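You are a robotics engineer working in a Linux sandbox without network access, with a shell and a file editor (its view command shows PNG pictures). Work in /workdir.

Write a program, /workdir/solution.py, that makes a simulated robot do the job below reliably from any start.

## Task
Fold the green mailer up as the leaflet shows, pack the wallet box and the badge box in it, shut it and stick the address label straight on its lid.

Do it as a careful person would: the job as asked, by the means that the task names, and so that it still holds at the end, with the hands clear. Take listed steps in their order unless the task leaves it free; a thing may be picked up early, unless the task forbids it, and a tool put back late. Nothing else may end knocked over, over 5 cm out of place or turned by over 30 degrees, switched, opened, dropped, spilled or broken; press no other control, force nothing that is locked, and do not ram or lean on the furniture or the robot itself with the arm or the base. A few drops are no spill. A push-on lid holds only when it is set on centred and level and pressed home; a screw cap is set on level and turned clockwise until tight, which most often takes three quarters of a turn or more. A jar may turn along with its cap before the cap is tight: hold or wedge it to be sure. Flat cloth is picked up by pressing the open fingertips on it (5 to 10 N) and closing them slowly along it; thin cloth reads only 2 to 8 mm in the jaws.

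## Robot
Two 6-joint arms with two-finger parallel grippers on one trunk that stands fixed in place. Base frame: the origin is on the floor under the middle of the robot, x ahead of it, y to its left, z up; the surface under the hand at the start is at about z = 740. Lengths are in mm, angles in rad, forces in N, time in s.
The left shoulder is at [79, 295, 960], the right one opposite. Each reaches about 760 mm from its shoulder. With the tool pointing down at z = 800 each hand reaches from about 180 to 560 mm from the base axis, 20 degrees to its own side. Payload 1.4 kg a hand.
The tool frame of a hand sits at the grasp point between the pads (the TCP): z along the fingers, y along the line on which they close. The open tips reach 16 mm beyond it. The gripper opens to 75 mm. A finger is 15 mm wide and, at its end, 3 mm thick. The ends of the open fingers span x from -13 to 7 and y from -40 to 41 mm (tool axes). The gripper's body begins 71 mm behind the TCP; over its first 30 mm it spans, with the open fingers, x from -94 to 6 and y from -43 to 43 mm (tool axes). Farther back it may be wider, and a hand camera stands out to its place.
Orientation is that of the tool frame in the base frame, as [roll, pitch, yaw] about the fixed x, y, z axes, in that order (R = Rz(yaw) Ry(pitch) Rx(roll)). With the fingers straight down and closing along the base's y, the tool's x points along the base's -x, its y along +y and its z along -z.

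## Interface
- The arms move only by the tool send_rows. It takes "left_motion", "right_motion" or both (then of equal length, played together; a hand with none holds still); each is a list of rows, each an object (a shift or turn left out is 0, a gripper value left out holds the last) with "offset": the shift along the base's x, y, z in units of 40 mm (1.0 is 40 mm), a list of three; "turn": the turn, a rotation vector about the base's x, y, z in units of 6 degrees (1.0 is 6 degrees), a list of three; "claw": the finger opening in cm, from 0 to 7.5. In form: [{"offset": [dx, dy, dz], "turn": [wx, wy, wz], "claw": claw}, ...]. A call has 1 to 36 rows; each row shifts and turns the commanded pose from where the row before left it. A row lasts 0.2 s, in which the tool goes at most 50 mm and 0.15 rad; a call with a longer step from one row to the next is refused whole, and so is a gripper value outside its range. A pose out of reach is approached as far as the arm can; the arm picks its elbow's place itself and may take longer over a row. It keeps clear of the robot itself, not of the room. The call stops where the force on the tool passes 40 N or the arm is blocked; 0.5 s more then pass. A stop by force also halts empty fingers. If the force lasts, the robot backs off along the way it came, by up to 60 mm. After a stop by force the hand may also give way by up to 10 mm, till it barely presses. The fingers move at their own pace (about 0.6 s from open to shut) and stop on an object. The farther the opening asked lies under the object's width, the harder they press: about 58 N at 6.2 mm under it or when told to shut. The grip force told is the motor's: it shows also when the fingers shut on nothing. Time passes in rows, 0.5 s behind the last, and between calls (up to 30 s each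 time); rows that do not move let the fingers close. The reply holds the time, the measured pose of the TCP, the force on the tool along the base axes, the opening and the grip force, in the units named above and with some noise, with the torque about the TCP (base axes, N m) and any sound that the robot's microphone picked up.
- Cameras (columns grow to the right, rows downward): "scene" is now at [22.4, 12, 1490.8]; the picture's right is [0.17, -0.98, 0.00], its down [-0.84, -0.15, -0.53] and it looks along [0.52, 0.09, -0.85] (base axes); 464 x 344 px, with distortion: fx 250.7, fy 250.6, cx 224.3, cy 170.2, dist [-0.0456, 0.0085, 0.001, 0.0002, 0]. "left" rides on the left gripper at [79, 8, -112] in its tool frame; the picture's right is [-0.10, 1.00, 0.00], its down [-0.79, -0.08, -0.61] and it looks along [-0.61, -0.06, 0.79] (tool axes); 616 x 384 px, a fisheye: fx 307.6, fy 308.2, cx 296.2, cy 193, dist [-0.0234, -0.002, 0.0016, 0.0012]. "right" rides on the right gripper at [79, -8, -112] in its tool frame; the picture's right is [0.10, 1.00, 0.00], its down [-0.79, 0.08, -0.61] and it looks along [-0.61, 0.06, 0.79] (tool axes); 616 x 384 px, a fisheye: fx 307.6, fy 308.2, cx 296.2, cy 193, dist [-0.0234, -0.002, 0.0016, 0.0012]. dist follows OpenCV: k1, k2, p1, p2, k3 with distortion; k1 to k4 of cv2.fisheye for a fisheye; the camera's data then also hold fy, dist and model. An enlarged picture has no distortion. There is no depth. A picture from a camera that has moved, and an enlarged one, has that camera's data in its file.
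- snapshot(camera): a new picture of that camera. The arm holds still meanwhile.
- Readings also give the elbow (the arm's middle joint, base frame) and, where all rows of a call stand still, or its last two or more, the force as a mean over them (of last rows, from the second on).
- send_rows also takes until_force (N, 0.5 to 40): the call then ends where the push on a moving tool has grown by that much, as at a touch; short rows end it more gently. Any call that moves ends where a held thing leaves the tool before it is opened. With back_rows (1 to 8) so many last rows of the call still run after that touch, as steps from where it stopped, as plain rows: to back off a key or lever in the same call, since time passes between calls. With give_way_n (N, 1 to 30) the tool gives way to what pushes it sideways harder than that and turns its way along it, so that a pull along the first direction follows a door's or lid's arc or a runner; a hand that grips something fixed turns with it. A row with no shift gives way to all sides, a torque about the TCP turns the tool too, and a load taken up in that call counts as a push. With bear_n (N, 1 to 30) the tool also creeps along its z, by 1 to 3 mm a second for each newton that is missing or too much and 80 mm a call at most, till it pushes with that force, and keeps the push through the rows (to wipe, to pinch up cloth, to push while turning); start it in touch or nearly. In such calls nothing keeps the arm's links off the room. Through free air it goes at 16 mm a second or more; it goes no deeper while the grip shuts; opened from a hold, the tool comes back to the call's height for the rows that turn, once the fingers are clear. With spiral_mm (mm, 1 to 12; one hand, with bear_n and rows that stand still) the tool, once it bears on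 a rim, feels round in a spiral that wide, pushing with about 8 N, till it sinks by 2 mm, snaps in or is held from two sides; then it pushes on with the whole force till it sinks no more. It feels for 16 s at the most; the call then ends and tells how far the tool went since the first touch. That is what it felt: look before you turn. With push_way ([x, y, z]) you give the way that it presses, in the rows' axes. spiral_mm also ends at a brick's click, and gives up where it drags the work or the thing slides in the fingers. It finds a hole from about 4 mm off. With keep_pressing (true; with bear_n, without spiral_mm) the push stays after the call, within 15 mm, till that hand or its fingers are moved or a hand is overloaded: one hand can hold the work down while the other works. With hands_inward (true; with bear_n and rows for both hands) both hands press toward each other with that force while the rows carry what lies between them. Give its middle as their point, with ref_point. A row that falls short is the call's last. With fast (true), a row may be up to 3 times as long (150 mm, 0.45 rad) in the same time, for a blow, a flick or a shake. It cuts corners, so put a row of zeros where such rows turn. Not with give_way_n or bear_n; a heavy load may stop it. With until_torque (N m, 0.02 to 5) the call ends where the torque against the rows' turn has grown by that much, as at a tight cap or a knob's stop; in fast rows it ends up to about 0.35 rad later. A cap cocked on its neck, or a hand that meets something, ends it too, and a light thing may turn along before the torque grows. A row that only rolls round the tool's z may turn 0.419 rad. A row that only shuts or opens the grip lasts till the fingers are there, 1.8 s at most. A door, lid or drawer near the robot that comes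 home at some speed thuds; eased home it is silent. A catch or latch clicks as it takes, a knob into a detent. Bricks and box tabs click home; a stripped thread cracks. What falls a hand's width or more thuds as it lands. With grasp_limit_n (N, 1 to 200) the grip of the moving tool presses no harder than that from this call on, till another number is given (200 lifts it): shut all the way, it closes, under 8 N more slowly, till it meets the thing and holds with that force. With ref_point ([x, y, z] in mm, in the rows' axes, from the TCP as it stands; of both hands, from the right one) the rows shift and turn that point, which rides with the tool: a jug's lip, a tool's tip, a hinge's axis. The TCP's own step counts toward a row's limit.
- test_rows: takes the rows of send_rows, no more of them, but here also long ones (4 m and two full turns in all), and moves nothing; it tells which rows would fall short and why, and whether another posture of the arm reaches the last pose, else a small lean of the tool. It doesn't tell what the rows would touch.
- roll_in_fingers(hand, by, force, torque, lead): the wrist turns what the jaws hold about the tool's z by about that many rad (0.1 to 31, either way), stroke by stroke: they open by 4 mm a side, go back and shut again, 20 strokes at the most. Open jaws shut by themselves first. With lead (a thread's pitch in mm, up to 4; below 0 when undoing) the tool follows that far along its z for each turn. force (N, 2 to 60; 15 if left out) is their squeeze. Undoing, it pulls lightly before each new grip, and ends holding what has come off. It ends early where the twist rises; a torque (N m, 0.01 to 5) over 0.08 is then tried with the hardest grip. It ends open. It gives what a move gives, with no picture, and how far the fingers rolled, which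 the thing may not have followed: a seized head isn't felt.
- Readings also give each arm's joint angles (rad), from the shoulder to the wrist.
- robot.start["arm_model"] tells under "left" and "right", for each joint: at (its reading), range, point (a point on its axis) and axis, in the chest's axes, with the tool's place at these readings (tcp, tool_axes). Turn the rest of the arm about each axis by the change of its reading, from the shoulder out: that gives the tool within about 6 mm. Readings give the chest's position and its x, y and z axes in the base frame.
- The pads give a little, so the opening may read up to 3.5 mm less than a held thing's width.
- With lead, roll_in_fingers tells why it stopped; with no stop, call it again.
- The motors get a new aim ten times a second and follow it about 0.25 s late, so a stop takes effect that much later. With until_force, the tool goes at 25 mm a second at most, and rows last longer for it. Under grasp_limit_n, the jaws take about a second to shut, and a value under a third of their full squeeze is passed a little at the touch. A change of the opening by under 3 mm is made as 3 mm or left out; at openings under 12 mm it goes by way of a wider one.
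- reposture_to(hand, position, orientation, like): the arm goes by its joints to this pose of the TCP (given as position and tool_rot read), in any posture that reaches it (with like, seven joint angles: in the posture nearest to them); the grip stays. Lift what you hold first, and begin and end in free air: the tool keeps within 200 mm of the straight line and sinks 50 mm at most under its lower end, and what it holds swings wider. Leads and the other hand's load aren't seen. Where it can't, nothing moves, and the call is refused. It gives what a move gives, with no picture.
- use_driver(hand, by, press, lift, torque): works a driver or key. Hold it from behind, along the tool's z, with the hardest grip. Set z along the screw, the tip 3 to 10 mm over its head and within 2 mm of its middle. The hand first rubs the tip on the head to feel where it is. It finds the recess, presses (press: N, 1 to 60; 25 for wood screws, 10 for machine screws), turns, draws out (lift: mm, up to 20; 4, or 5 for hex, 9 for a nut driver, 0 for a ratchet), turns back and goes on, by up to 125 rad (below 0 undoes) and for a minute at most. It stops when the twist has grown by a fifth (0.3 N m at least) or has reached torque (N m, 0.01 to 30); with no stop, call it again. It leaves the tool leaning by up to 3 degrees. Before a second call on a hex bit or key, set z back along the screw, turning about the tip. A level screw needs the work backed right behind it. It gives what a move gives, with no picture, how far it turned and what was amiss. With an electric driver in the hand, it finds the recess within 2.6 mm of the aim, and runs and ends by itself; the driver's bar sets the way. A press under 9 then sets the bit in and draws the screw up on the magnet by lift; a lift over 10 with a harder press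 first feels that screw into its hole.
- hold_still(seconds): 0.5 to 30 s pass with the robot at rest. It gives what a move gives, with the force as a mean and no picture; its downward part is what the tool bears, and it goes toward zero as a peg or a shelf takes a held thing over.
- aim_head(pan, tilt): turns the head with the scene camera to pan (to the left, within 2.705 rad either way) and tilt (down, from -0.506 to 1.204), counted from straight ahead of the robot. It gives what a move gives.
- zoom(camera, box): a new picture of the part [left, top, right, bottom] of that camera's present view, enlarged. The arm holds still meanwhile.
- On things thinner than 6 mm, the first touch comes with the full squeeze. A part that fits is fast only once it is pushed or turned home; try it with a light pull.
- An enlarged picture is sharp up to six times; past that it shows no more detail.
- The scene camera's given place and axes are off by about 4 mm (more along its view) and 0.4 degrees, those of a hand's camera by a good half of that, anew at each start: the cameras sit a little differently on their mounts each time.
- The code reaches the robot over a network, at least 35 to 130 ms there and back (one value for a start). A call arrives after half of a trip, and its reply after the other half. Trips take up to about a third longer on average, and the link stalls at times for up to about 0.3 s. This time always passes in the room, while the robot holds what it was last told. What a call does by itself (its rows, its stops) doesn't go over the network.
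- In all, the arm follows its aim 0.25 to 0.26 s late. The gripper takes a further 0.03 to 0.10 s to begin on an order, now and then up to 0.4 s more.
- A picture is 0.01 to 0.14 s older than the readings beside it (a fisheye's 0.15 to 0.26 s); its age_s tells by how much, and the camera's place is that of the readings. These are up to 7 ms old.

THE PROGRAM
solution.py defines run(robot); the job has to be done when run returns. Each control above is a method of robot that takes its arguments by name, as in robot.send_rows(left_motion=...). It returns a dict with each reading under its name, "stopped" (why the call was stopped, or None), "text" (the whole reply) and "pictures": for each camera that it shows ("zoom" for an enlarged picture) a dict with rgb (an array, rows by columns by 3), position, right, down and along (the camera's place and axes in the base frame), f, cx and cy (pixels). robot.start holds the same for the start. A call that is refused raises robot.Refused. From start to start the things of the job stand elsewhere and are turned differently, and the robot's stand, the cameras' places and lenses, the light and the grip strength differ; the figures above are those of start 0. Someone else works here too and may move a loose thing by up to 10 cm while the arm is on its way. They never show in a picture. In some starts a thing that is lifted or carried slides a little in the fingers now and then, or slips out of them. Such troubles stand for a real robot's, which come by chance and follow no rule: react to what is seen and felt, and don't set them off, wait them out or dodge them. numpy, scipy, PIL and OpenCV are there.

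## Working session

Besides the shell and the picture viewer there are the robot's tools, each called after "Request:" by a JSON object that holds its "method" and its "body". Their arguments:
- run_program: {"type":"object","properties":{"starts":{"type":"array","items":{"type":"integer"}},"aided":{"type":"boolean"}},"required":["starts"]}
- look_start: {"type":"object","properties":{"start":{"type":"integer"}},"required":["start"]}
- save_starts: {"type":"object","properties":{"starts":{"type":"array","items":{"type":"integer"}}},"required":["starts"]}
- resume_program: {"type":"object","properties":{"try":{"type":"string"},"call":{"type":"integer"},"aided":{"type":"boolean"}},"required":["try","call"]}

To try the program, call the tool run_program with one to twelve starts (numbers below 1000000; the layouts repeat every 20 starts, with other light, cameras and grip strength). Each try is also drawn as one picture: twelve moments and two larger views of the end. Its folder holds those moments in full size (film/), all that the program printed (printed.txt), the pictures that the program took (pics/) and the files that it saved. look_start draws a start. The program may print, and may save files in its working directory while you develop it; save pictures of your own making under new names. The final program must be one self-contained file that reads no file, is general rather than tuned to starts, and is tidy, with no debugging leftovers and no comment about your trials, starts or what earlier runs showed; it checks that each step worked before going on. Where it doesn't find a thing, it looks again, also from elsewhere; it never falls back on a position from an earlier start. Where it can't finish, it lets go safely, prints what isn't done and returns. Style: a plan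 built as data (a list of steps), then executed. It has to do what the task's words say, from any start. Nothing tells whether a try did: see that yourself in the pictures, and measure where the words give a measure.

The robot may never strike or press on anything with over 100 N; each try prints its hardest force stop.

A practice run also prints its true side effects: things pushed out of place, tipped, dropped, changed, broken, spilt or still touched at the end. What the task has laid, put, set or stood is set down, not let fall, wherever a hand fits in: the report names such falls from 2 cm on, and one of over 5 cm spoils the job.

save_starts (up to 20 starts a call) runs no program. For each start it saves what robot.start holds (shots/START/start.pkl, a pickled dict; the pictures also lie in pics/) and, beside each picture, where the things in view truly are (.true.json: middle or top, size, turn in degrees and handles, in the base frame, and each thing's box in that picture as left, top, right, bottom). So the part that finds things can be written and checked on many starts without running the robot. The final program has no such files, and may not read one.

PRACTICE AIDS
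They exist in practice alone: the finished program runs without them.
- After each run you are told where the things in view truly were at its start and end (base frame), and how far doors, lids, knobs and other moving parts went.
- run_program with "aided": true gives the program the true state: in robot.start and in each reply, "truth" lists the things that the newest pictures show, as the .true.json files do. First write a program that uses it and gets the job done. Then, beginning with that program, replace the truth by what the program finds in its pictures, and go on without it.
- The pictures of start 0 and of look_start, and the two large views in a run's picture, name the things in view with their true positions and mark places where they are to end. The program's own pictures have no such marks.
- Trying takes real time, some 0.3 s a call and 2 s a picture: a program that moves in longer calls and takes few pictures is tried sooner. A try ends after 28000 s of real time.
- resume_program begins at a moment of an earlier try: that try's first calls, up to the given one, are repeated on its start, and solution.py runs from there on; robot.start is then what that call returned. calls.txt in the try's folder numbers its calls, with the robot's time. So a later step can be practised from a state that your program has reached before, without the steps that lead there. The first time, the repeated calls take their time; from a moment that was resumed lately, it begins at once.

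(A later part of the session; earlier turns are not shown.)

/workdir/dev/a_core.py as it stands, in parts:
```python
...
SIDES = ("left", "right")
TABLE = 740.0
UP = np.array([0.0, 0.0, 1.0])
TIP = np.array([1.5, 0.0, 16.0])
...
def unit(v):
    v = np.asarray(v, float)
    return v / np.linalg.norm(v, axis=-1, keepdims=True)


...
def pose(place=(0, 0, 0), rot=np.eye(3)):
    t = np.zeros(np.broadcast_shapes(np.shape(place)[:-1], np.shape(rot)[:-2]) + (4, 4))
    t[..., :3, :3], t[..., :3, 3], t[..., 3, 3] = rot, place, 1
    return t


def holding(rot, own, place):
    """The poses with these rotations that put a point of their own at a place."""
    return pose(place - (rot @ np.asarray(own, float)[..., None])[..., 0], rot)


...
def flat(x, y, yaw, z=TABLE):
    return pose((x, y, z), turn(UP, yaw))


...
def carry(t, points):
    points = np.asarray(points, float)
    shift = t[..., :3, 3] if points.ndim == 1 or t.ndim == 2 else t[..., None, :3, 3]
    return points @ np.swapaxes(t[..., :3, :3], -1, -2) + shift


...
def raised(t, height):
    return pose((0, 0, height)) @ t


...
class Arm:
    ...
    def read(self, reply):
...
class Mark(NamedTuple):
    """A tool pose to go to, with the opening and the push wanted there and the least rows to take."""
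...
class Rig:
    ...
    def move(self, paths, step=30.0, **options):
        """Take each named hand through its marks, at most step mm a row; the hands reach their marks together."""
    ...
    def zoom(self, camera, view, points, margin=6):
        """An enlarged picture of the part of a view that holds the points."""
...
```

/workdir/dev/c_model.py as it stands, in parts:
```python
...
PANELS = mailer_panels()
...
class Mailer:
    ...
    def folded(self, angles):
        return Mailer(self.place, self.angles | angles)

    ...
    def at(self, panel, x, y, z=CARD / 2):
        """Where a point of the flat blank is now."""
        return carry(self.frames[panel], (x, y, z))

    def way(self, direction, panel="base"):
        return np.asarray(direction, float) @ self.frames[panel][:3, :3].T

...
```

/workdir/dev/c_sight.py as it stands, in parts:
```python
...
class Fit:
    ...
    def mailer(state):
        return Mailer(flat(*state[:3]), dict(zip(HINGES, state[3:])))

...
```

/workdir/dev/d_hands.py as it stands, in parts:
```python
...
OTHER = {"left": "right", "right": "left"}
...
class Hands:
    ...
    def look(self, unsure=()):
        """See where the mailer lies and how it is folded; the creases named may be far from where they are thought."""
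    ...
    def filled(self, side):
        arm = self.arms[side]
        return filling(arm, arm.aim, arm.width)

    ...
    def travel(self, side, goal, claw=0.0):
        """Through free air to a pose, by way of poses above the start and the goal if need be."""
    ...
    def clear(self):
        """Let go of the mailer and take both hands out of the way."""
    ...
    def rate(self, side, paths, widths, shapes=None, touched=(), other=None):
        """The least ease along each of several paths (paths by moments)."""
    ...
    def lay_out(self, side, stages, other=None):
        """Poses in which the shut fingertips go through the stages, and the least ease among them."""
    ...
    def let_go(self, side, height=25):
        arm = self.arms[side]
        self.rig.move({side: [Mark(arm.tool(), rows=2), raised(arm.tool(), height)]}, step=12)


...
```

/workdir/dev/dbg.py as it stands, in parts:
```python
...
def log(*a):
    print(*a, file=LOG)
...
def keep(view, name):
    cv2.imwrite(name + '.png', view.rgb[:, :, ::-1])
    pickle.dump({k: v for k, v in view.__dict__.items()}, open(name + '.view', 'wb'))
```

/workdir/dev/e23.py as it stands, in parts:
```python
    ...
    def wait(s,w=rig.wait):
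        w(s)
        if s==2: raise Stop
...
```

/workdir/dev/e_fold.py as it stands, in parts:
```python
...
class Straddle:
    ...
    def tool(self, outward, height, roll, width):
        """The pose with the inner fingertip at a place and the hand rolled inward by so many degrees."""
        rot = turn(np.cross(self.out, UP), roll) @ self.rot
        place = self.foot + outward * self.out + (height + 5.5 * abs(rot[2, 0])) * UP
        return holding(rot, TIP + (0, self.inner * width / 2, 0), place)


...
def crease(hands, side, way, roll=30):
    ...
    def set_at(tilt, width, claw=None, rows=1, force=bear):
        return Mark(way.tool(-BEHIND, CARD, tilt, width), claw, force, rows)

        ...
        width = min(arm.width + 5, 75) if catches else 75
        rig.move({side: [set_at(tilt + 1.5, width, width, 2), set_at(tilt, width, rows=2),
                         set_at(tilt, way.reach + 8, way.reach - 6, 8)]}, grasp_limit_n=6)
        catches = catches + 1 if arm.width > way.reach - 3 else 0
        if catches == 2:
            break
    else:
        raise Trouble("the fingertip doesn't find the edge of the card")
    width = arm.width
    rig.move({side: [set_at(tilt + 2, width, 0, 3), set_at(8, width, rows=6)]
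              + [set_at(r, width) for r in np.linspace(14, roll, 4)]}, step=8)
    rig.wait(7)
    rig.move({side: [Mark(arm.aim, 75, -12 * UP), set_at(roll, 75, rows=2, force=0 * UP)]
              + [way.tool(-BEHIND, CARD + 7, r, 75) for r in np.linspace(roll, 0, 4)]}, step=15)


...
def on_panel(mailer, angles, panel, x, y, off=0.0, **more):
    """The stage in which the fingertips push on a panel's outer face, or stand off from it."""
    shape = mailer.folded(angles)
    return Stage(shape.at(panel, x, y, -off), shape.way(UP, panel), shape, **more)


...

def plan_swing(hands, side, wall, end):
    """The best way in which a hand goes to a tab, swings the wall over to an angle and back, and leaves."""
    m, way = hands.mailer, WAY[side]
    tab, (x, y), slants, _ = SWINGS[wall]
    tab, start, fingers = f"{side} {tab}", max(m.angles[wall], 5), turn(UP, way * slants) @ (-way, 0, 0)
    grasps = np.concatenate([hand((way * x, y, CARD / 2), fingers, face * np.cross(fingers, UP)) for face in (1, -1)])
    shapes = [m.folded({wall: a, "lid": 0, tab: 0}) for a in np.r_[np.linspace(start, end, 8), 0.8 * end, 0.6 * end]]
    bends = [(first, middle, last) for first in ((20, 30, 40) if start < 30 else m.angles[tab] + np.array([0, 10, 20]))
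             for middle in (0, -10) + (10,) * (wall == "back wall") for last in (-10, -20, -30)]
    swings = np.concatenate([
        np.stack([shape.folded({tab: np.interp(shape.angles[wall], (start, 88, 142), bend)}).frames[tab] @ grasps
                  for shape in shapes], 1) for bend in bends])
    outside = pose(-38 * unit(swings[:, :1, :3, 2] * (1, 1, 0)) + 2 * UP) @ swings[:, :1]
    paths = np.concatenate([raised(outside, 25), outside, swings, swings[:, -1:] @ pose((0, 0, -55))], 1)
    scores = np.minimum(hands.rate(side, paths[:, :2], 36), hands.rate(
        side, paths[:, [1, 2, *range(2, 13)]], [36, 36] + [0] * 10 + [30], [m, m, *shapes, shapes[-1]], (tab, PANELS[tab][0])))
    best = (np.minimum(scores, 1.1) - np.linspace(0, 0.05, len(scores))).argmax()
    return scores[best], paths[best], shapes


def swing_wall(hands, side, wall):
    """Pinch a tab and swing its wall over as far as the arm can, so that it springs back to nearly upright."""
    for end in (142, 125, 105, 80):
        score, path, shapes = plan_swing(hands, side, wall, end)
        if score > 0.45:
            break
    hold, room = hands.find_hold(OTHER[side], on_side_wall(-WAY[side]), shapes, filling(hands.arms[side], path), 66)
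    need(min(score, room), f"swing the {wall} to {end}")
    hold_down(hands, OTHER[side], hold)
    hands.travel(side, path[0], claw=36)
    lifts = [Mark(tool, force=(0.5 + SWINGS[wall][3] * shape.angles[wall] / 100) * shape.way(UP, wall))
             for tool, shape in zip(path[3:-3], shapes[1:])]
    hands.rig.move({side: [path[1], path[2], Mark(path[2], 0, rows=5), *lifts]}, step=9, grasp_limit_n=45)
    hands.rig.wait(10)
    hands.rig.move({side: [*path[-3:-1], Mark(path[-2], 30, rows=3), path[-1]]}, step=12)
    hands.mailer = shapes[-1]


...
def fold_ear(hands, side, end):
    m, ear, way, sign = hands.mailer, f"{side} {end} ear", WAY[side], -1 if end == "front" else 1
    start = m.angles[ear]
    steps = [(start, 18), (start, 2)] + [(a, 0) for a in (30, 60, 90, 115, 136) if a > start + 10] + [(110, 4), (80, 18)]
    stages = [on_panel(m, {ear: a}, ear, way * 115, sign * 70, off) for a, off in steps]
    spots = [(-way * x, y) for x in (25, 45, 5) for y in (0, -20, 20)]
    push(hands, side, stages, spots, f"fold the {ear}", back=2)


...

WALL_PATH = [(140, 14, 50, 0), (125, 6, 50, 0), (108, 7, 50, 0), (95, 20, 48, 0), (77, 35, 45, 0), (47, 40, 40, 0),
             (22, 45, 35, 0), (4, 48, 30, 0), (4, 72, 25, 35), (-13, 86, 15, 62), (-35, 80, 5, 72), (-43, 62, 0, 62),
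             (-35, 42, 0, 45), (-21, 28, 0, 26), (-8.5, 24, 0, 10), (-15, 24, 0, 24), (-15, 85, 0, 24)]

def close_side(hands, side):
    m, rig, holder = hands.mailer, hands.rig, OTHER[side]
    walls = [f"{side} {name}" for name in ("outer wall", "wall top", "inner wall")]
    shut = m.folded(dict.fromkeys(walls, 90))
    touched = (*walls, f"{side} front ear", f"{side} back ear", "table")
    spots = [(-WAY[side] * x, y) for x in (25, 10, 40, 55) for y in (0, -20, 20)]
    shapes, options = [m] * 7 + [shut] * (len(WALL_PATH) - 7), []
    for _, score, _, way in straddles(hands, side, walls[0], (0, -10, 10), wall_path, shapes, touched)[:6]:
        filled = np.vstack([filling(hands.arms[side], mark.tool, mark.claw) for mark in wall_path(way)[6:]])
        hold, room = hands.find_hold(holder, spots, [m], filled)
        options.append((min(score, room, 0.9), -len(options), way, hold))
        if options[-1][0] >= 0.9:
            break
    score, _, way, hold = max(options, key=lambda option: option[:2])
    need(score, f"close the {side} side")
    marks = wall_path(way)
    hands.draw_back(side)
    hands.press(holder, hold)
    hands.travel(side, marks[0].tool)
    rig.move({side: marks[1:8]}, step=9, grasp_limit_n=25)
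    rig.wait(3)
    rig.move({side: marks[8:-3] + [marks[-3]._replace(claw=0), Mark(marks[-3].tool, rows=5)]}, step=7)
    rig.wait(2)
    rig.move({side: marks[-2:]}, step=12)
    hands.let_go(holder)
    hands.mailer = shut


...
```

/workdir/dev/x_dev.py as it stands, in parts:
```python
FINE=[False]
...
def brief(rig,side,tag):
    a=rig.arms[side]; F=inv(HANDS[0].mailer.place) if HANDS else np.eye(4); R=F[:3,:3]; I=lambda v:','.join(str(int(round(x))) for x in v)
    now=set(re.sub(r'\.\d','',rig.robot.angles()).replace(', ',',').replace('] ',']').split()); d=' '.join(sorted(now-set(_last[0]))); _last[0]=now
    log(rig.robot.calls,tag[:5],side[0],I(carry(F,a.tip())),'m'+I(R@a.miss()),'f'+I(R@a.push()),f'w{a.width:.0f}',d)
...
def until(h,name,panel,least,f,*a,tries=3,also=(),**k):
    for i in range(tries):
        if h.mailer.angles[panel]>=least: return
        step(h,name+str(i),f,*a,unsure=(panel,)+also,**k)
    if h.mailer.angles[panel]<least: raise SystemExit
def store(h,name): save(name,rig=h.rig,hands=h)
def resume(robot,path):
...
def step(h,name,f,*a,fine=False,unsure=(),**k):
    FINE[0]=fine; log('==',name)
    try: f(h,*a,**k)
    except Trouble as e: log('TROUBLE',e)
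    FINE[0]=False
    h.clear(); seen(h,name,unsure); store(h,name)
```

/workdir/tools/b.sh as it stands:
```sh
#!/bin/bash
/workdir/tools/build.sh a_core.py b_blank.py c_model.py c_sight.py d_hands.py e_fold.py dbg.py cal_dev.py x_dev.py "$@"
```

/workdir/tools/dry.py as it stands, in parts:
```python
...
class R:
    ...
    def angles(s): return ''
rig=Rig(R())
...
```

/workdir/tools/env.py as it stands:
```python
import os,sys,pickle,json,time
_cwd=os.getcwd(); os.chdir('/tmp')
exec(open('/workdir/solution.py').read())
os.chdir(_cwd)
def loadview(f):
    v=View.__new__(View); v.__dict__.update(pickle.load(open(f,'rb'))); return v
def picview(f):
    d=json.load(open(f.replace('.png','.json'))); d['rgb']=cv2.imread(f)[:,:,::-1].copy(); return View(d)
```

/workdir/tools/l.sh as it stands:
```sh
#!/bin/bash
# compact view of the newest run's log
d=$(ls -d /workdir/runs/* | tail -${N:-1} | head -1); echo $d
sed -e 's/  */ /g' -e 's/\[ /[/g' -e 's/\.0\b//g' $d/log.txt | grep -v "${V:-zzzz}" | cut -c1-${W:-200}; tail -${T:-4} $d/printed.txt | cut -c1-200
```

```bash
cd /workdir && python3 - <<'EOF'
p='dev/e_fold.py'; s=open(p).read()
# swing entry
s=s.replace('''    outside = pose(-38 * unit(swings[:, :1, :3, 2] * (1, 1, 0)) + 2 * UP) @ swings[:, :1]
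    paths = np.concatenate([raised(outside, 25), outside, swings, swings[:, -1:] @ pose((0, 0, -55))], 1)
    scores = np.minimum(hands.rate(side, paths[:, :2], 36), hands.rate(
        side, paths[:, [1, 2, *range(2, 13)]], [36, 36] + [0] * 10 + [30], [m, m, *shapes, shapes[-1]], (tab, PANELS[tab][0])))
''','''    rots, spot = swings[:, :1, :3, :3], m.at(tab, way * x, y)
    lowest = spot[2] - np.abs(rots[..., 2, :2]) @ (5.5, 20.5)
    astride = holding(rots, TIP, spot + np.maximum(TABLE + 3 - lowest, 0)[..., None] * UP)
    outside = pose(-38 * unit(rots[..., 2] * (1, 1, 0))) @ astride
    paths = np.concatenate([raised(outside, 25), outside, astride, swings, swings[:, -1:] @ pose((0, 0, -55))], 1)
    scores = np.minimum(hands.rate(side, paths[:, :2], 36), hands.rate(
        side, paths[:, 1:], [36, 36] + [0] * 10 + [30], [m, m, *shapes, shapes[-1]], (tab, PANELS[tab][0])))
''')
s=s.replace("for tool, shape in zip(path[3:-3], shapes[1:])]","for tool, shape in zip(path[4:-3], shapes[1:])]")
s=s.replace("[path[1], path[2], Mark(path[2], 0, rows=5), *lifts]","[path[1], path[2], Mark(path[3], 0, rows=5), *lifts]")
s=s.replace("hands.rig.wait(10)\n    hands.rig.move({side: [*path[-3:-1]","hands.rig.wait(HOLD[0])\n    hands.rig.move({side: [*path[-3:-1]")
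s=s.replace("def plan_swing","HOLD=[10]\ndef plan_swing")
# ears
a=s.index('    steps = [(start, 18), (start, 2)]'); b=s.index('    spots = [(-way * x, y) for x in (25, 45, 5)')
s=s[:a]+'''    steps = [(start, 18), (start, 2)] + [(a, 0) for a in (30, 60, 85, 105, 125) if a > start + 10] + [(105, 4), (75, 18)]
    reached = np.maximum.accumulate([a for a, _ in steps])
    stages = [on_panel(m, {ear: a}, ear, way * (112 + far / 25), sign * np.interp(far, (50, 125), (84, 66)), off)
              for (a, off), far in zip(steps, reached)]
'''+s[b:]
# wall path
a=s.index('WALL_PATH = ['); b=s.index('def close_side')
s=s[:a]+'''WALL_PATH = [(140, 16, 50, 0), (127, 7, 50, 0), (108, 7, 50, 0), (104, 20, 50, 0), (97, 39, 50, 0), (77, 66, 48, 20),
             (43, 87, 46, 52), (0, 93, 44, 72), (-38, 80, 36, 63), (-41, 61, 22, 51), (-35, 42, 10, 40),
             (-21.5, 29, 3, 25), (-8.5, 24, 0, 10), (-15, 24, 0, 24), (-15, 85, 0, 24)]


'''+s[b:]
s=s.replace("shapes, options = [m] * 7 + [shut] * (len(WALL_PATH) - 7), []","shapes, options = [m] * 7 + [shut] * (len(WALL_PATH) - 7), []")
s=s.replace('''    rig.move({side: marks[1:8]}, step=9, grasp_limit_n=25)
    rig.wait(3)
    rig.move({side: marks[8:-3] +''','''    rig.move({side: marks[1:9]}, step=9, grasp_limit_n=25)
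    rig.wait(3)
    rig.move({side: marks[9:-3] +''')
# crease servo
s=s.replace('''    width = arm.width
    rig.move({side: [set_at(tilt + 2''','''    width = arm.width
    if width > way.reach + 7:
        width = way.reach + 5
        rig.move({side: [set_at(tilt, width, width, 6, -3 * UP), set_at(tilt, width, rows=4)]}, grasp_limit_n=7)
    rig.move({side: [set_at(tilt + 2''')
s=s.replace("+ [set_at(r, width) for r in np.linspace(14, roll, 4)]}, step=8)","+ [set_at(r, width) for r in np.linspace(14, roll, 4)]}, step=8, grasp_limit_n=6)")
open(p,'w').write(s)
EOF
cat >> dev/x_dev.py <<'EOF'
def shot(h,name,side=None,pts=None):
    m=h.mailer; pts=carry(m.place,[(-110,-70,0),(-110,70,90),(110,70,0),(110,-70,90)] if pts is None else pts)
    keep(h.rig.zoom('scene',h.rig.scene,pts),name+'_s'); log('  shot',name,h.rig.robot.angles())
    if side: keep(h.rig.look(side),name+'_h')
EOF
cat > dev/e22.py <<'EOF'
def run(robot):
  try:
    h=resume(robot,'044_start14/back0')
    step(h,'drag1',drag,flat(470,20,-86))
    HOLD[0]=28
    until(h,'front','front wall',70,swing_wall,'left','front wall',fine=True,tries=2,also=('left front ear',))
    for s in SIDES:
        for e in ('front','back'): until(h,s[0]+e[0],f'{s} {e} ear',60,fold_ear,s,e,tries=1,also=(e+' wall',))
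    until(h,'li','left inner wall',13,lift_edge,'left inner wall',(25,-25),32,tries=2)
    step(h,'ls',close_side,'left',fine=True,unsure=('left outer wall','left wall top','left inner wall','front wall','back wall'))
  except SystemExit: log('gave up')
EOF
tools/b.sh e22.py; python3 tools/dry.py '
def t(wall,*a,**k):
    T(swing_wall,H(*a,**k),"left",wall); return NEEDS[0][0].split()[-1]+"/%.1f"%NEEDS[0][1]
print(t("back wall",374,27,-81,front_wall=22,left_wing=21))
for x in (440,470):
  print(x,[t("front wall",x,y,yaw,back_wall=76,front_wall=22) for y in (-20,25) for yaw in (-100,-90,-80,-70)])
  k=dict(back_wall=78,front_wall=80)
  print([T(fold_ear,H(x,20,-86,**k),s,e) for s in SIDES for e in ("front","back")])
  k.update({f"{s}_{e}_ear":75 for s in SIDES for e in ("front","back")},left_inner_wall=20,right_inner_wall=20)
  print([T(close_side,H(x,20,-86,**k),s) for s in SIDES])
'
```

```text
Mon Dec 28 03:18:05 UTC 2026
142/0.8
440 ['125/1.2', '125/0.5', '80/0.2', '80/-0.3', '125/1.3', '125/0.8', '80/0.4', '80/-0.3']
[0.95, 0.87, 0.97, 0.31]
[0.9, 0.9]
470 ['125/1.1', '142/0.7', '142/0.7', '80/0.1', '125/1.1', '125/1.2', '80/1.2', '80/-0.0']
[1.0, 0.55, 0.97, -0.07]
[0.9, 0.9]
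```

```bash
cd /workdir && python3 tools/dry.py '
for P in ((470,20,-86),(440,20,-90),(420,0,-100)):
  h=H(*P,back_wall=78,front_wall=22); sc,path,shapes=plan_swing(h,"left","front wall",142); print(P,sc); m=h.mailer
  for i,(t,w,sh) in enumerate(zip(path,[36]*3+[0]*10+[30],[m]*3+shapes+shapes[-1:])):
    if i in (1,2,3,4,6,8,9,10,13): print("  ",i,why("left",t,w,sh.solids(),("left front ear","front wall")),np.degrees(h.arms["left"].solve(t)[0]).round())
'
```

```text
(470, 20, -86) 0.018951416015625
   1 lean62 az-153 robot#17:0.02 J6:0.69 [  10.   46.  164.  -80.   45. -110.]
   2 lean62 az-153 J4:0.82 robot#17:0.82 [  18.   46.  159.  -79.   52. -104.]
   3 lean62 az-153 J4:0.82 robot#17:0.95 [  18.   46.  158.  -79.   52. -104.]
   4 lean61 az-159 J3:1.91 table#15:2.79 [ 15.  35. 153. -54.  44. -94.]
   6 lean60 az-171 table#15:0.98 J5:2.88 [ 10.  31. 135. -15.  35. -74.]
   8 lean60 az177 table#15:0.93 J5:2.43 [  7.  43. 107.  22.  30. -60.]
   9 lean62 az171 left wing#8:0.91 table#15:1.32 [  6.  54.  89.  43.  28. -56.]
   10 lean65 az165 left wing#7:0.18 left back ear#5:1.18 [  6.  68.  66.  66.  27. -53.]
   13 lean60 az-174 J5:2.50 table#15:3.05 [  1.  28. 124.  16.  31. -82.]
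(440, 20, -90) -0.3583683967590332
   1 lean61 az-140 robot#17:0.62 J4:0.88 [  0.  47. 162. -78.  49.  63.]
   2 lean61 az-140 J4:1.09 table#-36:1.10 [  8.  46. 156. -76.  54.  69.]
   3 lean61 az-140 J4:1.10 table#8:1.49 [  8.  47. 156. -75.  54.  69.]
   4 lean54 az-148 table#8:1.24 left inner wall#8:2.13 [  6.  39. 149. -49.  51.  76.]
   6 lean46 az-168 table#8:1.37 left inner wall#7:1.89 [  4.  37. 132.  -5.  46.  89.]
   8 lean47 az166 left inner wall#6:1.22 table#6:1.28 [  3.  48. 108.  35.  44. 100.]
   9 lean51 az154 table#6:0.79 left inner wall#6:0.81 [  3.  56.  93.  56.  44. 104.]
   10 lean58 az145 left wing#15:-0.36 table#6:0.43 [  3.  67.  76.  77.  44. 108.]
   13 lean45 az-176 J6:2.95 table#8:4.96 [ -3.  33. 123.  23.  45.  84.]
(420, 0, -100) 0.16375576704007466
   1 lean53 az-159 table#-36:1.59 robot#15:2.45 [  0.  35. 143. -24.  42.  34.]
   2 lean53 az-159 table#-36:1.59 left wall top#-32:2.47 [  7.  37. 141. -30.  45.  43.]
   3 lean53 az-159 left inner wall#8:2.68 table#8:2.82 [  8.  36. 140. -29.  45.  44.]
   4 lean52 az-169 left inner wall#8:1.47 table#8:1.58 [  6.  39. 130. -10.  41.  50.]
   6 lean52 az176 table#8:0.26 left inner wall#7:0.81 [  4.  47. 115.  18.  38.  69.]
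   8 lean52 az164 table#6:0.27 left inner wall#6:0.37 [  4.  53. 103.  40.  39.  93.]
   9 lean53 az156 table#6:0.52 left inner wall#6:0.59 [  5.  56.  95.  52.  41. 105.]
   10 lean54 az147 J6:0.16 left wing#15:0.69 [  6.  61.  85.  66.  44. 116.]
   13 lean53 az172 J5:3.21 table#8:3.23 [ -3.  46. 107.  41.  39.  67.]
```

```bash
cd /workdir && python3 tools/dry.py '
def t(a0,end,*a):
    h=H(*a,back_wall=78,front_wall=a0); return "%4.1f"%plan_swing(h,"left","front wall",end)[0]
for a0,end in ((22,105),(22,125),(22,142),(60,142)):
 print(a0,end)
 for x in (380,410,440,470):
  print(x," | ".join(" ".join(t(a0,end,x,y,yaw) for yaw in (-110,-100,-90,-80)) for y in (-20,20,60)))
print("ears")
for x in (380,410,440,470):
  k=dict(back_wall=80,front_wall=80)
  print(x," | ".join(" ".join("%4.1f"%T(fold_ear,H(x,y,yaw,**k),s,e) for s in SIDES for e in ("front","back")) for y,yaw in ((0,-90),(20,-100),(40,-100))))
'
```

```text
22 105
380  1.1  0.4  0.0 -0.5 |  1.1  0.4 -0.3 -0.4 |  1.1  0.4 -0.4 -0.6
410  1.3  1.1  0.2 -0.2 |  1.3  1.1  0.3 -0.2 |  1.3  1.1  0.3 -0.3
440  1.3  1.3  0.8  0.1 |  1.3  1.3  1.0  0.1 |  1.3  1.3  1.0  0.3
470  1.1  1.3  0.9  0.8 |  1.3  1.3  1.1  0.2 |  1.2  1.3  1.1  1.0
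22 125
380  1.1  0.3  0.0 -0.5 |  1.1  0.4 -0.3 -0.4 |  1.1  0.4 -0.4 -0.3
410  1.1  1.1 -0.2 -0.2 |  1.3  1.1  0.2 -0.2 |  1.3  1.1  0.3 -0.3
440  1.1  1.2  0.5  0.1 |  1.1  1.3  0.8  0.1 |  1.2  1.3  1.0 -0.1
470  0.8  1.2  0.8  0.8 |  1.1  1.1  1.0  0.2 |  0.8  1.1  1.2  0.7
22 142
380  0.3 -0.3  0.0 -0.5 |  0.3  0.3 -0.3 -0.4 |  0.4  0.3 -0.4 -0.6
410  0.3 -0.2 -0.2 -0.2 |  0.3  0.3 -0.3 -0.2 |  0.4  0.3  0.1 -0.3
440 -0.3 -0.1  0.1  0.1 |  0.2  0.3 -0.4  0.1 |  0.4  0.3  0.1 -0.3
470 -0.3 -0.0  0.6  0.6 |  0.2  0.3 -0.1  0.2 | -0.1  0.2  0.1 -0.0
60 142
380  0.3  0.4  0.6  0.6 |  0.3  0.3  0.6  0.6 |  0.4  0.3  0.4  0.6
410  0.3  0.4  0.6  0.6 |  0.3  0.3  0.6  0.6 |  0.4  0.3  0.4  0.6
440 -0.3  0.4  0.6  0.6 |  0.2  0.3  0.6  0.6 |  0.4  0.3  0.4  0.6
470 -0.3  0.4  0.6  0.6 |  0.2  0.3  0.6  0.6 | -0.1  0.2  0.4  0.6
ears
380  0.8  1.0  0.8  1.0 |  0.8  0.7  0.9  1.3 |  0.8  0.7  0.9  1.3
410  0.8  0.8  0.8  0.8 |  1.2  0.3  0.7  1.3 |  1.2  0.3  0.7  1.3
440  1.1  0.7  1.1  0.7 |  1.2 -0.2  1.0  1.3 |  1.2 -0.2  1.0  1.3
470  1.2  0.3  1.2  0.3 |  1.2 -0.5  1.0  1.1 |  1.2 -0.5  1.0  1.1
```

```bash
cd /workdir && cat > dev/e22.py <<'EOF'
def run(robot):
  try:
    h=resume(robot,'044_start14/back0')
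    step(h,'drag1',drag,flat(440,20,-106))
    HOLD[0]=28
    until(h,'front','front wall',60,swing_wall,'left','front wall',fine=True,tries=2,also=('left front ear',))
    step(h,'drag2',drag,flat(400,5,-87))
    HOLD[0]=10
    until(h,'front2','front wall',78,swing_wall,'left','front wall',tries=1,also=('left front ear',))
    for s in SIDES:
        for e in ('front','back'): until(h,s[0]+e[0],f'{s} {e} ear',60,fold_ear,s,e,tries=1,also=(e+' wall',))
    until(h,'li','left inner wall',13,lift_edge,'left inner wall',(25,-25),32,tries=2)
    step(h,'ls',close_side,'left',fine=True,unsure=('left outer wall','left wall top','left inner wall','front wall','back wall'))
  except SystemExit: log('gave up')
EOF
tools/b.sh e22.py
```

```text
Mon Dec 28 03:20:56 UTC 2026
```

Request:
{"method": "resume_program", "body": {"try": "044_start14", "call": 114, "aided": true}}

```text
start 14: the program ran to its end; ended at 518 s after 63 calls; force stops 0; side effects: none; picture: runs/049_start14/film.png
truly, at the start (base frame, mm): green mailer middle [406.0, 57.0, 741.0], turned -88.0 degrees; wallet box middle [450.0, 349.0, 749.0], turned -94.0 degrees; green mailer inside top [410.0, 58.0, 743.0], turned -88.0 degrees; badge box middle [563.0, 351.0, 748.0], turned -160.0 degrees; address label middle [511.0, -311.0, 815.0], turned -75.0 degrees; green mailer right front ear middle [331.0, -48.0, 741.0], turned to -0.0 degrees (shut 90.0, open 0.0); green mailer front wall middle [326.0, 54.0, 741.0], turned to 0.0 degrees (shut 90.0, open 0.0); green mailer right outer wall middle [410.0, -56.0, 741.0], turned to -0.0 degrees (shut 90.0, open 0.0); green mailer right wall top middle [412.0, -88.0, 741.0], turned to -0.0 degrees (shut 90.0, open 0.0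); green mailer right inner wall middle [413.0, -120.0, 741.0], turned to -0.0 degrees (shut 90.0, open 0.0); green mailer right back ear middle [490.0, -42.0, 741.0], turned to 0.0 degrees (shut 90.0, open 0.0); green mailer left front ear middle [323.0, 157.0, 741.0], turned to -0.0 degrees (shut 90.0, open 0.0); green mailer back wall middle [487.0, 60.0, 741.0], turned to -0.0 degrees (shut 90.0, open 0.0); green mailer left outer wall middle [402.0, 170.0, 741.0], turned to -0.0 degrees (shut 90.0, open 0.0); green mailer left wall top middle [401.0, 203.0, 741.0], turned to -0.0 degrees (shut 90.0, open 0.0); green mailer right lid wing middle [570.0, -30.0, 741.0], turned to 0.0 degrees (shut 90.0, open 0.0)
truly, at the end (base frame, mm): green mailer middle [422.0, 4.0, 741.0], turned -98.0 degrees; wallet box middle [450.0, 349.0, 749.0], turned -94.0 degrees; green mailer inside top [426.0, 3.0, 743.0], turned -98.0 degrees; badge box middle [563.0, 351.0, 748.0], turned -160.0 degrees; address label middle [511.0, -311.0, 815.0], turned -75.0 degrees; label feeder middle [550.0, -301.0, 777.0], turned -75.0 degrees; green mailer right inner wall middle [398.0, -172.0, 742.0], turned to 0.5 degrees (shut 90.0, open 0.0); green mailer left inner wall middle [446.0, 180.0, 742.0], turned to -0.0 degrees (shut 90.0, open 0.0); green mailer right wall top middle [402.0, -141.0, 742.0], turned to -0.5 degrees (shut 90.0, open 0.0); green mailer left front ear middle [382.0, 113.0, 769.0], turned to 0.9 degrees (shut 90.0, open 0.0); green mailer right front ear middle [353.0, -90.0, 769.0], turned to -1.3 degrees (shut 90.0, open 0.0); green mailer right lid wing middle [488.0, -99.0, 847.0], turned to 0.0 degrees (shut 90.0, open 0.0); green mailer left wall top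 middle [442.0, 148.0, 742.0], turned to 0.2 degrees (shut 90.0, open 0.0); green mailer right outer wall middle [407.0, -108.0, 742.0], turned to 0.1 degrees (shut 90.0, open 0.0); green mailer right back ear middle [467.0, -106.0, 769.0], turned to -1.2 degrees (shut 90.0, open 0.0); green mailer left outer wall middle [437.0, 116.0, 742.0], turned to 0.0 degrees (shut 90.0, open 0.0)
truly, parts that move: green mailer right front ear turns from 90 (shut) to 0 (open) degrees: -0 at the start, -6.5 to -0 on the way, -1.3 at the end; green mailer front wall turns from 90 (shut) to 0 (open) degrees: 0 at the start, 0 to 139.3 on the way, 82.8 at the end; green mailer right outer wall turns from 90 (shut) to 0 (open) degrees: -0 at the start, -4.1 to 1 on the way, 0.1 at the end; green mailer right wall top turns from 90 (shut) to 0 (open) degrees: -0 at the start, -0.5 to 2.8 on the way, -0.5 at the end; green mailer right inner wall turns from 90 (shut) to 0 (open) degrees: -0 at the start, -0 to 2.6 on the way, 0.5 at the end; green mailer right back ear turns from 90 (shut) to 0 (open) degrees: 0 at the start, -3.7 to 0.9 on the way, -1.2 at the end; green mailer left front ear turns from 90 (shut) to 0 (open) degrees: -0 at the start, -31 to 19 on the way, 0.9 at the end; green mailer back wall turns from 90 (shut) to 0 (open) degrees: -0 at the start, -0 to 79.3 on the way, 75.2 at the end
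```

```bash
cd /workdir && V='clear\|slide the' tools/l.sh
```

```text
/workdir/runs/049_start14
== drag1
119 drag l -100,90,1 m5,5,2 f1,3,-7 w0 FW=23 LBE=-1 M=[435,32,741]-96 RBE=-1 t0
119 drag r 111,9,3 m1,-15,0 f-1,2,-4 w0 
SEEN FW=24? BW=75? [435. 28.] -97 [436, 32, 741] -96 3s
saved drag1 at call 124
== front0
 need swing the front wall to 125 1.11 cpu 4.5
126 press r 164,-8,-2 m1,8,5 f0,1,-22 w65 BW=76 M=[436,32,742]-96
128 swing l -124,-106,22 m-4,1,-1 f1,1,0 w36 
129 swing l -98,-84,20 m0,3,1 f1,1,0 w36 LFE=-0
130 swing l -101,-80,20 m4,2,1 f4,2,-2 w2 LFE=19 M=[437,31,742]-96
131 swing l -102,-75,25 m4,1,0 f1,0,1 w2 FW=38 LFE=14 M=[437,32,742]-97
132 swing l -103,-68,30 m5,0,0 f1,1,1 w2 FW=51 LBE=-1 LFE=10 M=[438,32,742]-97
133 swing l -103,-61,33 m5,-1,0 f1,1,0 w2 FW=66 LFE=5 M=[439,32,742]-97
134 swing l -104,-52,35 m6,-4,-1 f1,1,0 w2 FW=80 LFE=0 M=[440,32,742]-97 ROW=-0
135 swing l -104,-44,35 m6,-5,-1 f1,1,-1 w2 FW=94 LFE=-4
136 swing l -104,-38,35 m6,-5,-2 f1,1,-1 w2 FW=108 LFE=-10 LOW=0 M=[440,32,742]-98 ROW=-2 RWT=1 t1
137 swing l -103,-31,33 m6,-5,-2 f2,2,-2 w2 FW=122 LFE=-15 LOW=1 M=[440,32,743]-98 ROW=-4 RWT=2
139 swing l -104,-41,35 m6,-6,-1 f1,0,0 w2 FW=98 LFE=-6 LOW=0 M=[440,32,742]-98 ROW=-0 t0
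140 swing l -104,-54,34 m6,-5,-1 f1,0,0 w2 FW=74 LFE=1 M=[440,32,742]-97
141 swing l -100,-58,33 m2,-1,0 f0,0,0 w30 FW=72 LFE=-1
142 swing l -135,-67,68 m-2,1,3 f-2,-1,2 w30 
SEEN FW=72? BW=76? [441. 28.] -98 [440, 32, 742] -98 4s
saved front0 at call 146
== drag2
151 drag l -80,-82,2 m0,-2,1 f1,-2,-5 w0 LBE=-1 LFE=-1 M=[408,9,742]-90
151 drag r 146,-42,2 m0,2,1 f1,0,-4 w0 
SEEN FW=72? BW=76? [409. 5.] -90 [408, 9, 742] -90 3s
saved drag2 at call 156
== front20
 need swing the front wall to 142 0.66 cpu 12.6
161 swing l -97,-25,28 m1,-6,1 f0,1,-3 w2 FW=139 LFE=-30 LOW=0 M=[414,10,743]-92 RFE=-3 RIW=0 ROW=-2 RWT=1 t1
163 swing l -143,-57,62 m-2,2,-1 f-2,0,2 w30 LFE=-9 M=[414,10,742]-92 RFE=-1 RWT=-0 t0
SEEN FW=82? BW=75? LFE=-5(-9) [415. 6.] -92 [414, 10, 742] -92 3s
saved front20 at call 167
== lf0
 need fold the left front ear 1.01 cpu 18.3
171 push l -59,-47,12 m-5,27,9 f2,2,-1 w0 FW=96 LBE=-1 LFE=4 M=[421,3,741]-97
173 push l -108,-33,19 m-5,9,1 f-2,-1,2 w0 FW=89 LFE=9 M=[422,4,741]-98
SEEN FW=82? BW=75? [423. 0.] -98 [422, 4, 741] -98 3s
saved lf0 at call 177
gave up
```

```bash
cd /workdir && python3 - <<'EOF'
p='dev/e_fold.py'; s=open(p).read()
s=s.replace("way * (112 + far / 25), sign * np.interp(far, (50, 125), (84, 66)), off)","way * 116, sign * np.interp(far, (30, 85, 125), (66, 70, 64)), off)")
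open(p,'w').write(s)
EOF
cat > dev/e22.py <<'EOF'
def run(robot):
  try:
    h=resume(robot,'049_start14/front20')
    for s in SIDES:
        for e in ('front','back'): until(h,s[0]+e[0],f'{s} {e} ear',60,fold_ear,s,e,tries=1,also=(e+' wall',),fine=s=='left')
    until(h,'li','left inner wall',13,lift_edge,'left inner wall',(25,-25),32,tries=2)
    step(h,'ls',close_side,'left',fine=True,unsure=('left outer wall','left wall top','left inner wall','front wall','back wall'))
  except SystemExit: log('gave up')
EOF
tools/b.sh e22.py
```

```text
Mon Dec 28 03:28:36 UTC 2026
```

Request:
{"method": "resume_program", "body": {"try": "049_start14", "call": 167, "aided": true}}

```text
start 14: the program ran to its end; ended at 751 s after 87 calls; force stops 0; side effects: none; picture: runs/050_start14/film.png
truly, at the start (base frame, mm): green mailer middle [406.0, 57.0, 741.0], turned -88.0 degrees; wallet box middle [450.0, 349.0, 749.0], turned -94.0 degrees; green mailer inside top [410.0, 58.0, 743.0], turned -88.0 degrees; badge box middle [563.0, 351.0, 748.0], turned -160.0 degrees; address label middle [511.0, -311.0, 815.0], turned -75.0 degrees; green mailer right front ear middle [331.0, -48.0, 741.0], turned to -0.0 degrees (shut 90.0, open 0.0); green mailer front wall middle [326.0, 54.0, 741.0], turned to 0.0 degrees (shut 90.0, open 0.0); green mailer right outer wall middle [410.0, -56.0, 741.0], turned to -0.0 degrees (shut 90.0, open 0.0); green mailer right wall top middle [412.0, -88.0, 741.0], turned to -0.0 degrees (shut 90.0, open 0.0); green mailer right inner wall middle [413.0, -120.0, 741.0], turned to -0.0 degrees (shut 90.0, open 0.0); green mailer right back ear middle [490.0, -42.0, 741.0], turned to 0.0 degrees (shut 90.0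, open 0.0); green mailer left front ear middle [323.0, 157.0, 741.0], turned to -0.0 degrees (shut 90.0, open 0.0); green mailer back wall middle [487.0, 60.0, 741.0], turned to -0.0 degrees (shut 90.0, open 0.0); green mailer left outer wall middle [402.0, 170.0, 741.0], turned to -0.0 degrees (shut 90.0, open 0.0); green mailer left wall top middle [401.0, 203.0, 741.0], turned to -0.0 degrees (shut 90.0, open 0.0); green mailer right lid wing middle [570.0, -30.0, 741.0], turned to 0.0 degrees (shut 90.0, open 0.0)
truly, at the end (base frame, mm): green mailer middle [415.0, 6.0, 741.0], turned -92.0 degrees; wallet box middle [450.0, 349.0, 749.0], turned -94.0 degrees; green mailer inside top [419.0, 6.0, 743.0], turned -92.0 degrees; badge box middle [563.0, 351.0, 748.0], turned -160.0 degrees; address label middle [511.0, -311.0, 815.0], turned -75.0 degrees; label feeder middle [550.0, -301.0, 777.0], turned -75.0 degrees; green mailer right inner wall middle [407.0, -172.0, 742.0], turned to 0.5 degrees (shut 90.0, open 0.0); green mailer left wall top middle [419.0, 125.0, 792.0], turned to 29.9 degrees (shut 90.0, open 0.0); green mailer right wall top middle [409.0, -140.0, 742.0], turned to -0.5 degrees (shut 90.0, open 0.0); green mailer left inner wall middle [418.0, 102.0, 811.0], turned to 64.3 degrees (shut 90.0, open 0.0); green mailer left front ear middle [382.0, 92.0, 774.0], turned to 77.8 degrees (shut 90.0, open 0.0); green mailer left outer wall middle [419.0, 107.0, 765.0], turned to 52.6 degrees (shut 90.0, open 0.0); green mailer right front ear middle [375.0, -78.0, 774.0], turned to 76.3 degrees (shut 90.0, open 0.0); green mailer right outer wall middle [410.0, -107.0, 742.0], turned to 0.1 degrees (shut 90.0, open 0.0); green mailer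 right lid wing middle [504.0, -91.0, 842.0], turned to 0.0 degrees (shut 90.0, open 0.0); green mailer left lid wing middle [511.0, 96.0, 843.0], turned to 2.9 degrees (shut 90.0, open 0.0)
truly, parts that move: green mailer right front ear turns from 90 (shut) to 0 (open) degrees: -0 at the start, -6.5 to 129.6 on the way, 76.3 at the end; green mailer front wall turns from 90 (shut) to 0 (open) degrees: 0 at the start, 0 to 139.3 on the way, 76.9 at the end; green mailer right outer wall turns from 90 (shut) to 0 (open) degrees: -0 at the start, -4.1 to 0.2 on the way, 0.1 at the end; green mailer right wall top turns from 90 (shut) to 0 (open) degrees: -0 at the start, -0.5 to 2.8 on the way, -0.5 at the end; green mailer right inner wall turns from 90 (shut) to 0 (open) degrees: -0 at the start, -0 to 0.8 on the way, 0.5 at the end; green mailer right back ear turns from 90 (shut) to 0 (open) degrees: 0 at the start, -1.3 to 134.1 on the way, 79 at the end; green mailer left front ear turns from 90 (shut) to 0 (open) degrees: -0 at the start, -31 to 131.8 on the way, 77.8 at the end; green mailer back wall turns from 90 (shut) to 0 (open) degrees: -0 at the start, -0 to 81.5 on the way, 67.4 at the end
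```

```bash
cd /workdir && V='clear\|slide the' tools/l.sh
```

```text
/workdir/runs/050_start14
== lf0
 need fold the left front ear 0.78 cpu 2.5
171 push l -113,-59,15 m-3,-5,-1 f-2,-1,2 w0 BW=75 FW=82 LFE=3 LOW=0 M=[414,10,741]-92 RBE=-1 RFE=-1 RWT=-0 t0
172 push l -110,-44,16 m-3,4,2 f-1,0,1 w0 FW=91 LBE=-1 LFE=24
173 push l -100,-32,19 m-3,6,3 f0,0,1 w0 FW=86 LFE=58
174 push l -89,-24,23 m0,5,2 f1,0,0 w0 FW=85 LFE=85
175 push l -73,-20,22 m-3,3,0 f1,0,0 w0 FW=79 LFE=109
176 push l -60,-23,20 m-5,3,-1 f1,0,-1 w0 FW=77 LFE=130
178 push l -78,-17,17 m-2,1,2 f-1,-1,1 w0 LFE=101
179 push l -110,-25,18 m-3,0,0 f-2,-1,1 w0 LFE=77
SEEN FW=77? BW=75? LFE=78 [414. 6.] -92 [414, 10, 741] -92 3s
saved lf0 at call 183
== lb0
 need fold the left back ear 0.39 cpu 8.2
187 push l -113,59,15 m-3,5,-2 f0,-1,1 w0 LBE=5 LLW=2
188 push l -112,45,19 m-3,-1,0 f0,-1,0 w0 BW=80 LBE=28
189 push l -102,27,24 m-1,2,1 f0,0,0 w0 BW=81 LBE=60
190 push l -87,21,30 m-1,1,-1 f1,0,-1 w0 BW=80 LBE=86
191 push l -74,18,27 m-1,3,-1 f2,1,-1 w0 BW=77 LBE=105
192 push l -60,24,23 m-1,0,-1 f1,1,-1 w0 BW=72 LBE=126
194 push l -76,17,21 m-2,2,2 f-2,-1,1 w0 LBE=101
195 push l -112,26,20 m0,1,1 f0,0,0 w0 LBE=75
SEEN FW=77? BW=73? LFE=79 LBE=76? [414. 6.] -93 [414, 10, 741] -92 3s
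saved lb0 at call 199
== rf0
 need fold the right front ear 0.91 cpu 14
203 push r 62,-22,22 m3,1,-1 f-1,0,-1 w0 RFE=128 RIW=0
205 push r 115,-26,18 m-3,0,2 f1,-1,1 w0 RFE=76
SEEN FW=77? BW=73? LFE=79 LBE=77? RFE=78 RIW=4(0) [414. 6.] -93 [414, 10, 741] -92 3s
saved rf0 at call 209
== rb0
 need fold the right back ear 0.5 cpu 19.8
213 push r 61,27,24 m0,-2,-2 f-1,1,0 w0 BW=67 RBE=133 RIW=0 RWT=-0
215 push r 114,33,22 m-3,-5,0 f0,0,0 w0 RBE=79
SEEN FW=78? BW=67? LFE=79 LBE=76? RFE=78 RBE=79? RIW=4(0) [414. 6.] -93 [414, 10, 741] -92 4s
saved rb0 at call 219
== li0
 need get under the left inner wall 1.06 cpu 24.3
221 creas l -177,27,15 m0,-2,-1 f0,0,-1 w75 
222 creas l -179,15,2 m2,10,5 f2,1,-21 w74 LWT=0 M=[414,10,742]-92
223 creas l -174,15,1 m2,10,5 f1,1,-20 w63 LWT=1
224 creas l -175,15,1 m2,10,4 f2,0,-20 w62 
225 creas l -166,17,19 m-1,8,3 f1,0,-18 w58 LFE=82 LIW=27 LWT=8 M=[414,7,742]-92
227 creas l -176,27,13 m-2,-2,0 f0,0,0 w75 BW=68 LFE=77 LIW=15 M=[415,6,742]-92
228 lift_ l -176,26,47 m-1,-1,1 f0,-1,2 w75 
SEEN FW=77? BW=67? LFE=81 LBE=77? LIW=16 LW=5 RFE=77 RBE=79? [415. 2.] -93 [415, 6, 742] -92 3s
saved li0 at call 230
== ls
 need close the left side 0.9 cpu 29.9
232 press r 42,-11,-2 m-2,11,7 f-1,1,-23 w0 M=[415,6,741]-92 RFE=76 RIW=0 RWT=-0
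234 close l -208,-10,7 m-2,0,1 f0,0,0 w0 LIW=15
235 close l -194,-9,7 m3,-1,1 f0,0,0 w0 LBE=75 LIW=19 LOW=1 LWT=3
236 close l -187,-8,20 m0,-2,2 f-1,-1,0 w0 LIW=22 LOW=5 LWT=4
237 close l -179,-9,38 m-2,-1,2 f-1,-1,1 w0 LIW=24 LOW=13 LWT=6
238 close l -168,-10,57 m2,0,3 f-1,-1,1 w20 LIW=27 LOW=28 LWT=8
239 close l -146,-7,70 m2,-3,-1 f0,0,0 w52 LIW=28 LOW=52
240 close l -108,-9,69 m-1,-1,1 f0,0,0 w72 FW=76 LBE=85 LFE=86 LIW=27 LOW=80
241 close l -76,-8,62 m6,-2,1 f1,0,-1 w65 LBE=101 LFE=109 LIW=35 LOW=94 LWT=22
243 close l -66,-7,57 m0,-3,-3 f0,0,-1 w51 LFE=105 LIW=38 LOW=93 LWT=47
244 close l -62,-6,46 m-5,-4,-6 f0,0,-2 w41 LBE=96 LFE=95 LIW=54 LOW=91 LWT=60
245 close l -70,-5,40 m-4,-5,-10 f0,1,-3 w24 LBE=92 LFE=92 LIW=89 LOW=90 LWT=58
246 close l -76,-5,39 m-4,-5,-13 f0,1,-5 w16 BW=67 LBE=89 LFE=89 LIW=108 LOW=89 LWT=54
247 close l -76,-5,39 m-4,-5,-13 f0,1,-5 w15 LIW=112 LWT=51
249 close l -73,-6,36 m-7,-4,-10 f0,0,-3 w25 LIW=107 LWT=47
250 close l -76,-12,86 m-4,2,1 f0,0,1 w24 LBE=75 LFE=77 LIW=64 LOW=52 LWT=29
SEEN FW=76? BW=65? LFE=78 LBE=77? LOW=52 LWT=42(30) LIW=54(64) LW=6(3) RFE=77 RBE=79? [415. 2.] -93 [415, 6, 741] -92 4s
saved ls at call 254
```

```bash
cd /workdir && cat > dev/e23.py <<'EOF'
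def shove(h,side,wall,x,top=96):
    m=h.mailer; y=-98 if wall=='front wall' else 96; a0=m.angles[wall]
    st=[on_panel(m,{wall:a},wall,x,y,off) for a,off in ((a0,22),(a0,4),((a0+top)/2,0),(top,0),(top-10,22))]
    tools,score=h.lay_out(side,st,h.filled(OTHER[side])); log('score',score)
    h.travel(side,tools[0]); FINE[0]=True
    h.rig.move({side:[Mark(t,force=2.5*s.way) for t,s in zip(tools[1:-1],st[1:])]},step=6); h.rig.wait(2); brief(h.rig,OTHER[side],'other'); shot(h,wall[0])
    h.rig.move({side:[tools[-1]]}); FINE[0]=False
def run(robot):
    h=resume(robot,'050_start14/li0'); rig=h.rig
    class Stop(Exception): pass
    def wait(s,w=rig.wait):
        w(s)
        if s==2: raise Stop
    rig.wait=wait
    try: close_side(h,'left')
    except Stop: pass
    del rig.wait
    h.mailer=h.mailer.folded({'left outer wall':90,'left wall top':60,'left inner wall':105})
    L=h.arms['left']; rig.move({'left':[Mark(L.tool(),0,-6*UP,rows=3)]},grasp_limit_n=8)
    h.let_go('right'); store(h,'astride')
    shove(h,'right','back wall',55); shot(h,'b2')
    shove(h,'right','front wall',45); shot(h,'f2')
    rig.move({'left':[Mark(L.aim,0,-10*UP,rows=8)]},grasp_limit_n=40); shot(h,'sq')
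    rig.move({'left':[Mark(L.tool(),24,rows=4),raised(L.tool(),60)]},step=10)
    h.clear(); shot(h,'end'); store(h,'end')
EOF
tools/b.sh e23.py
```

```text
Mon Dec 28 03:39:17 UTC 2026
```

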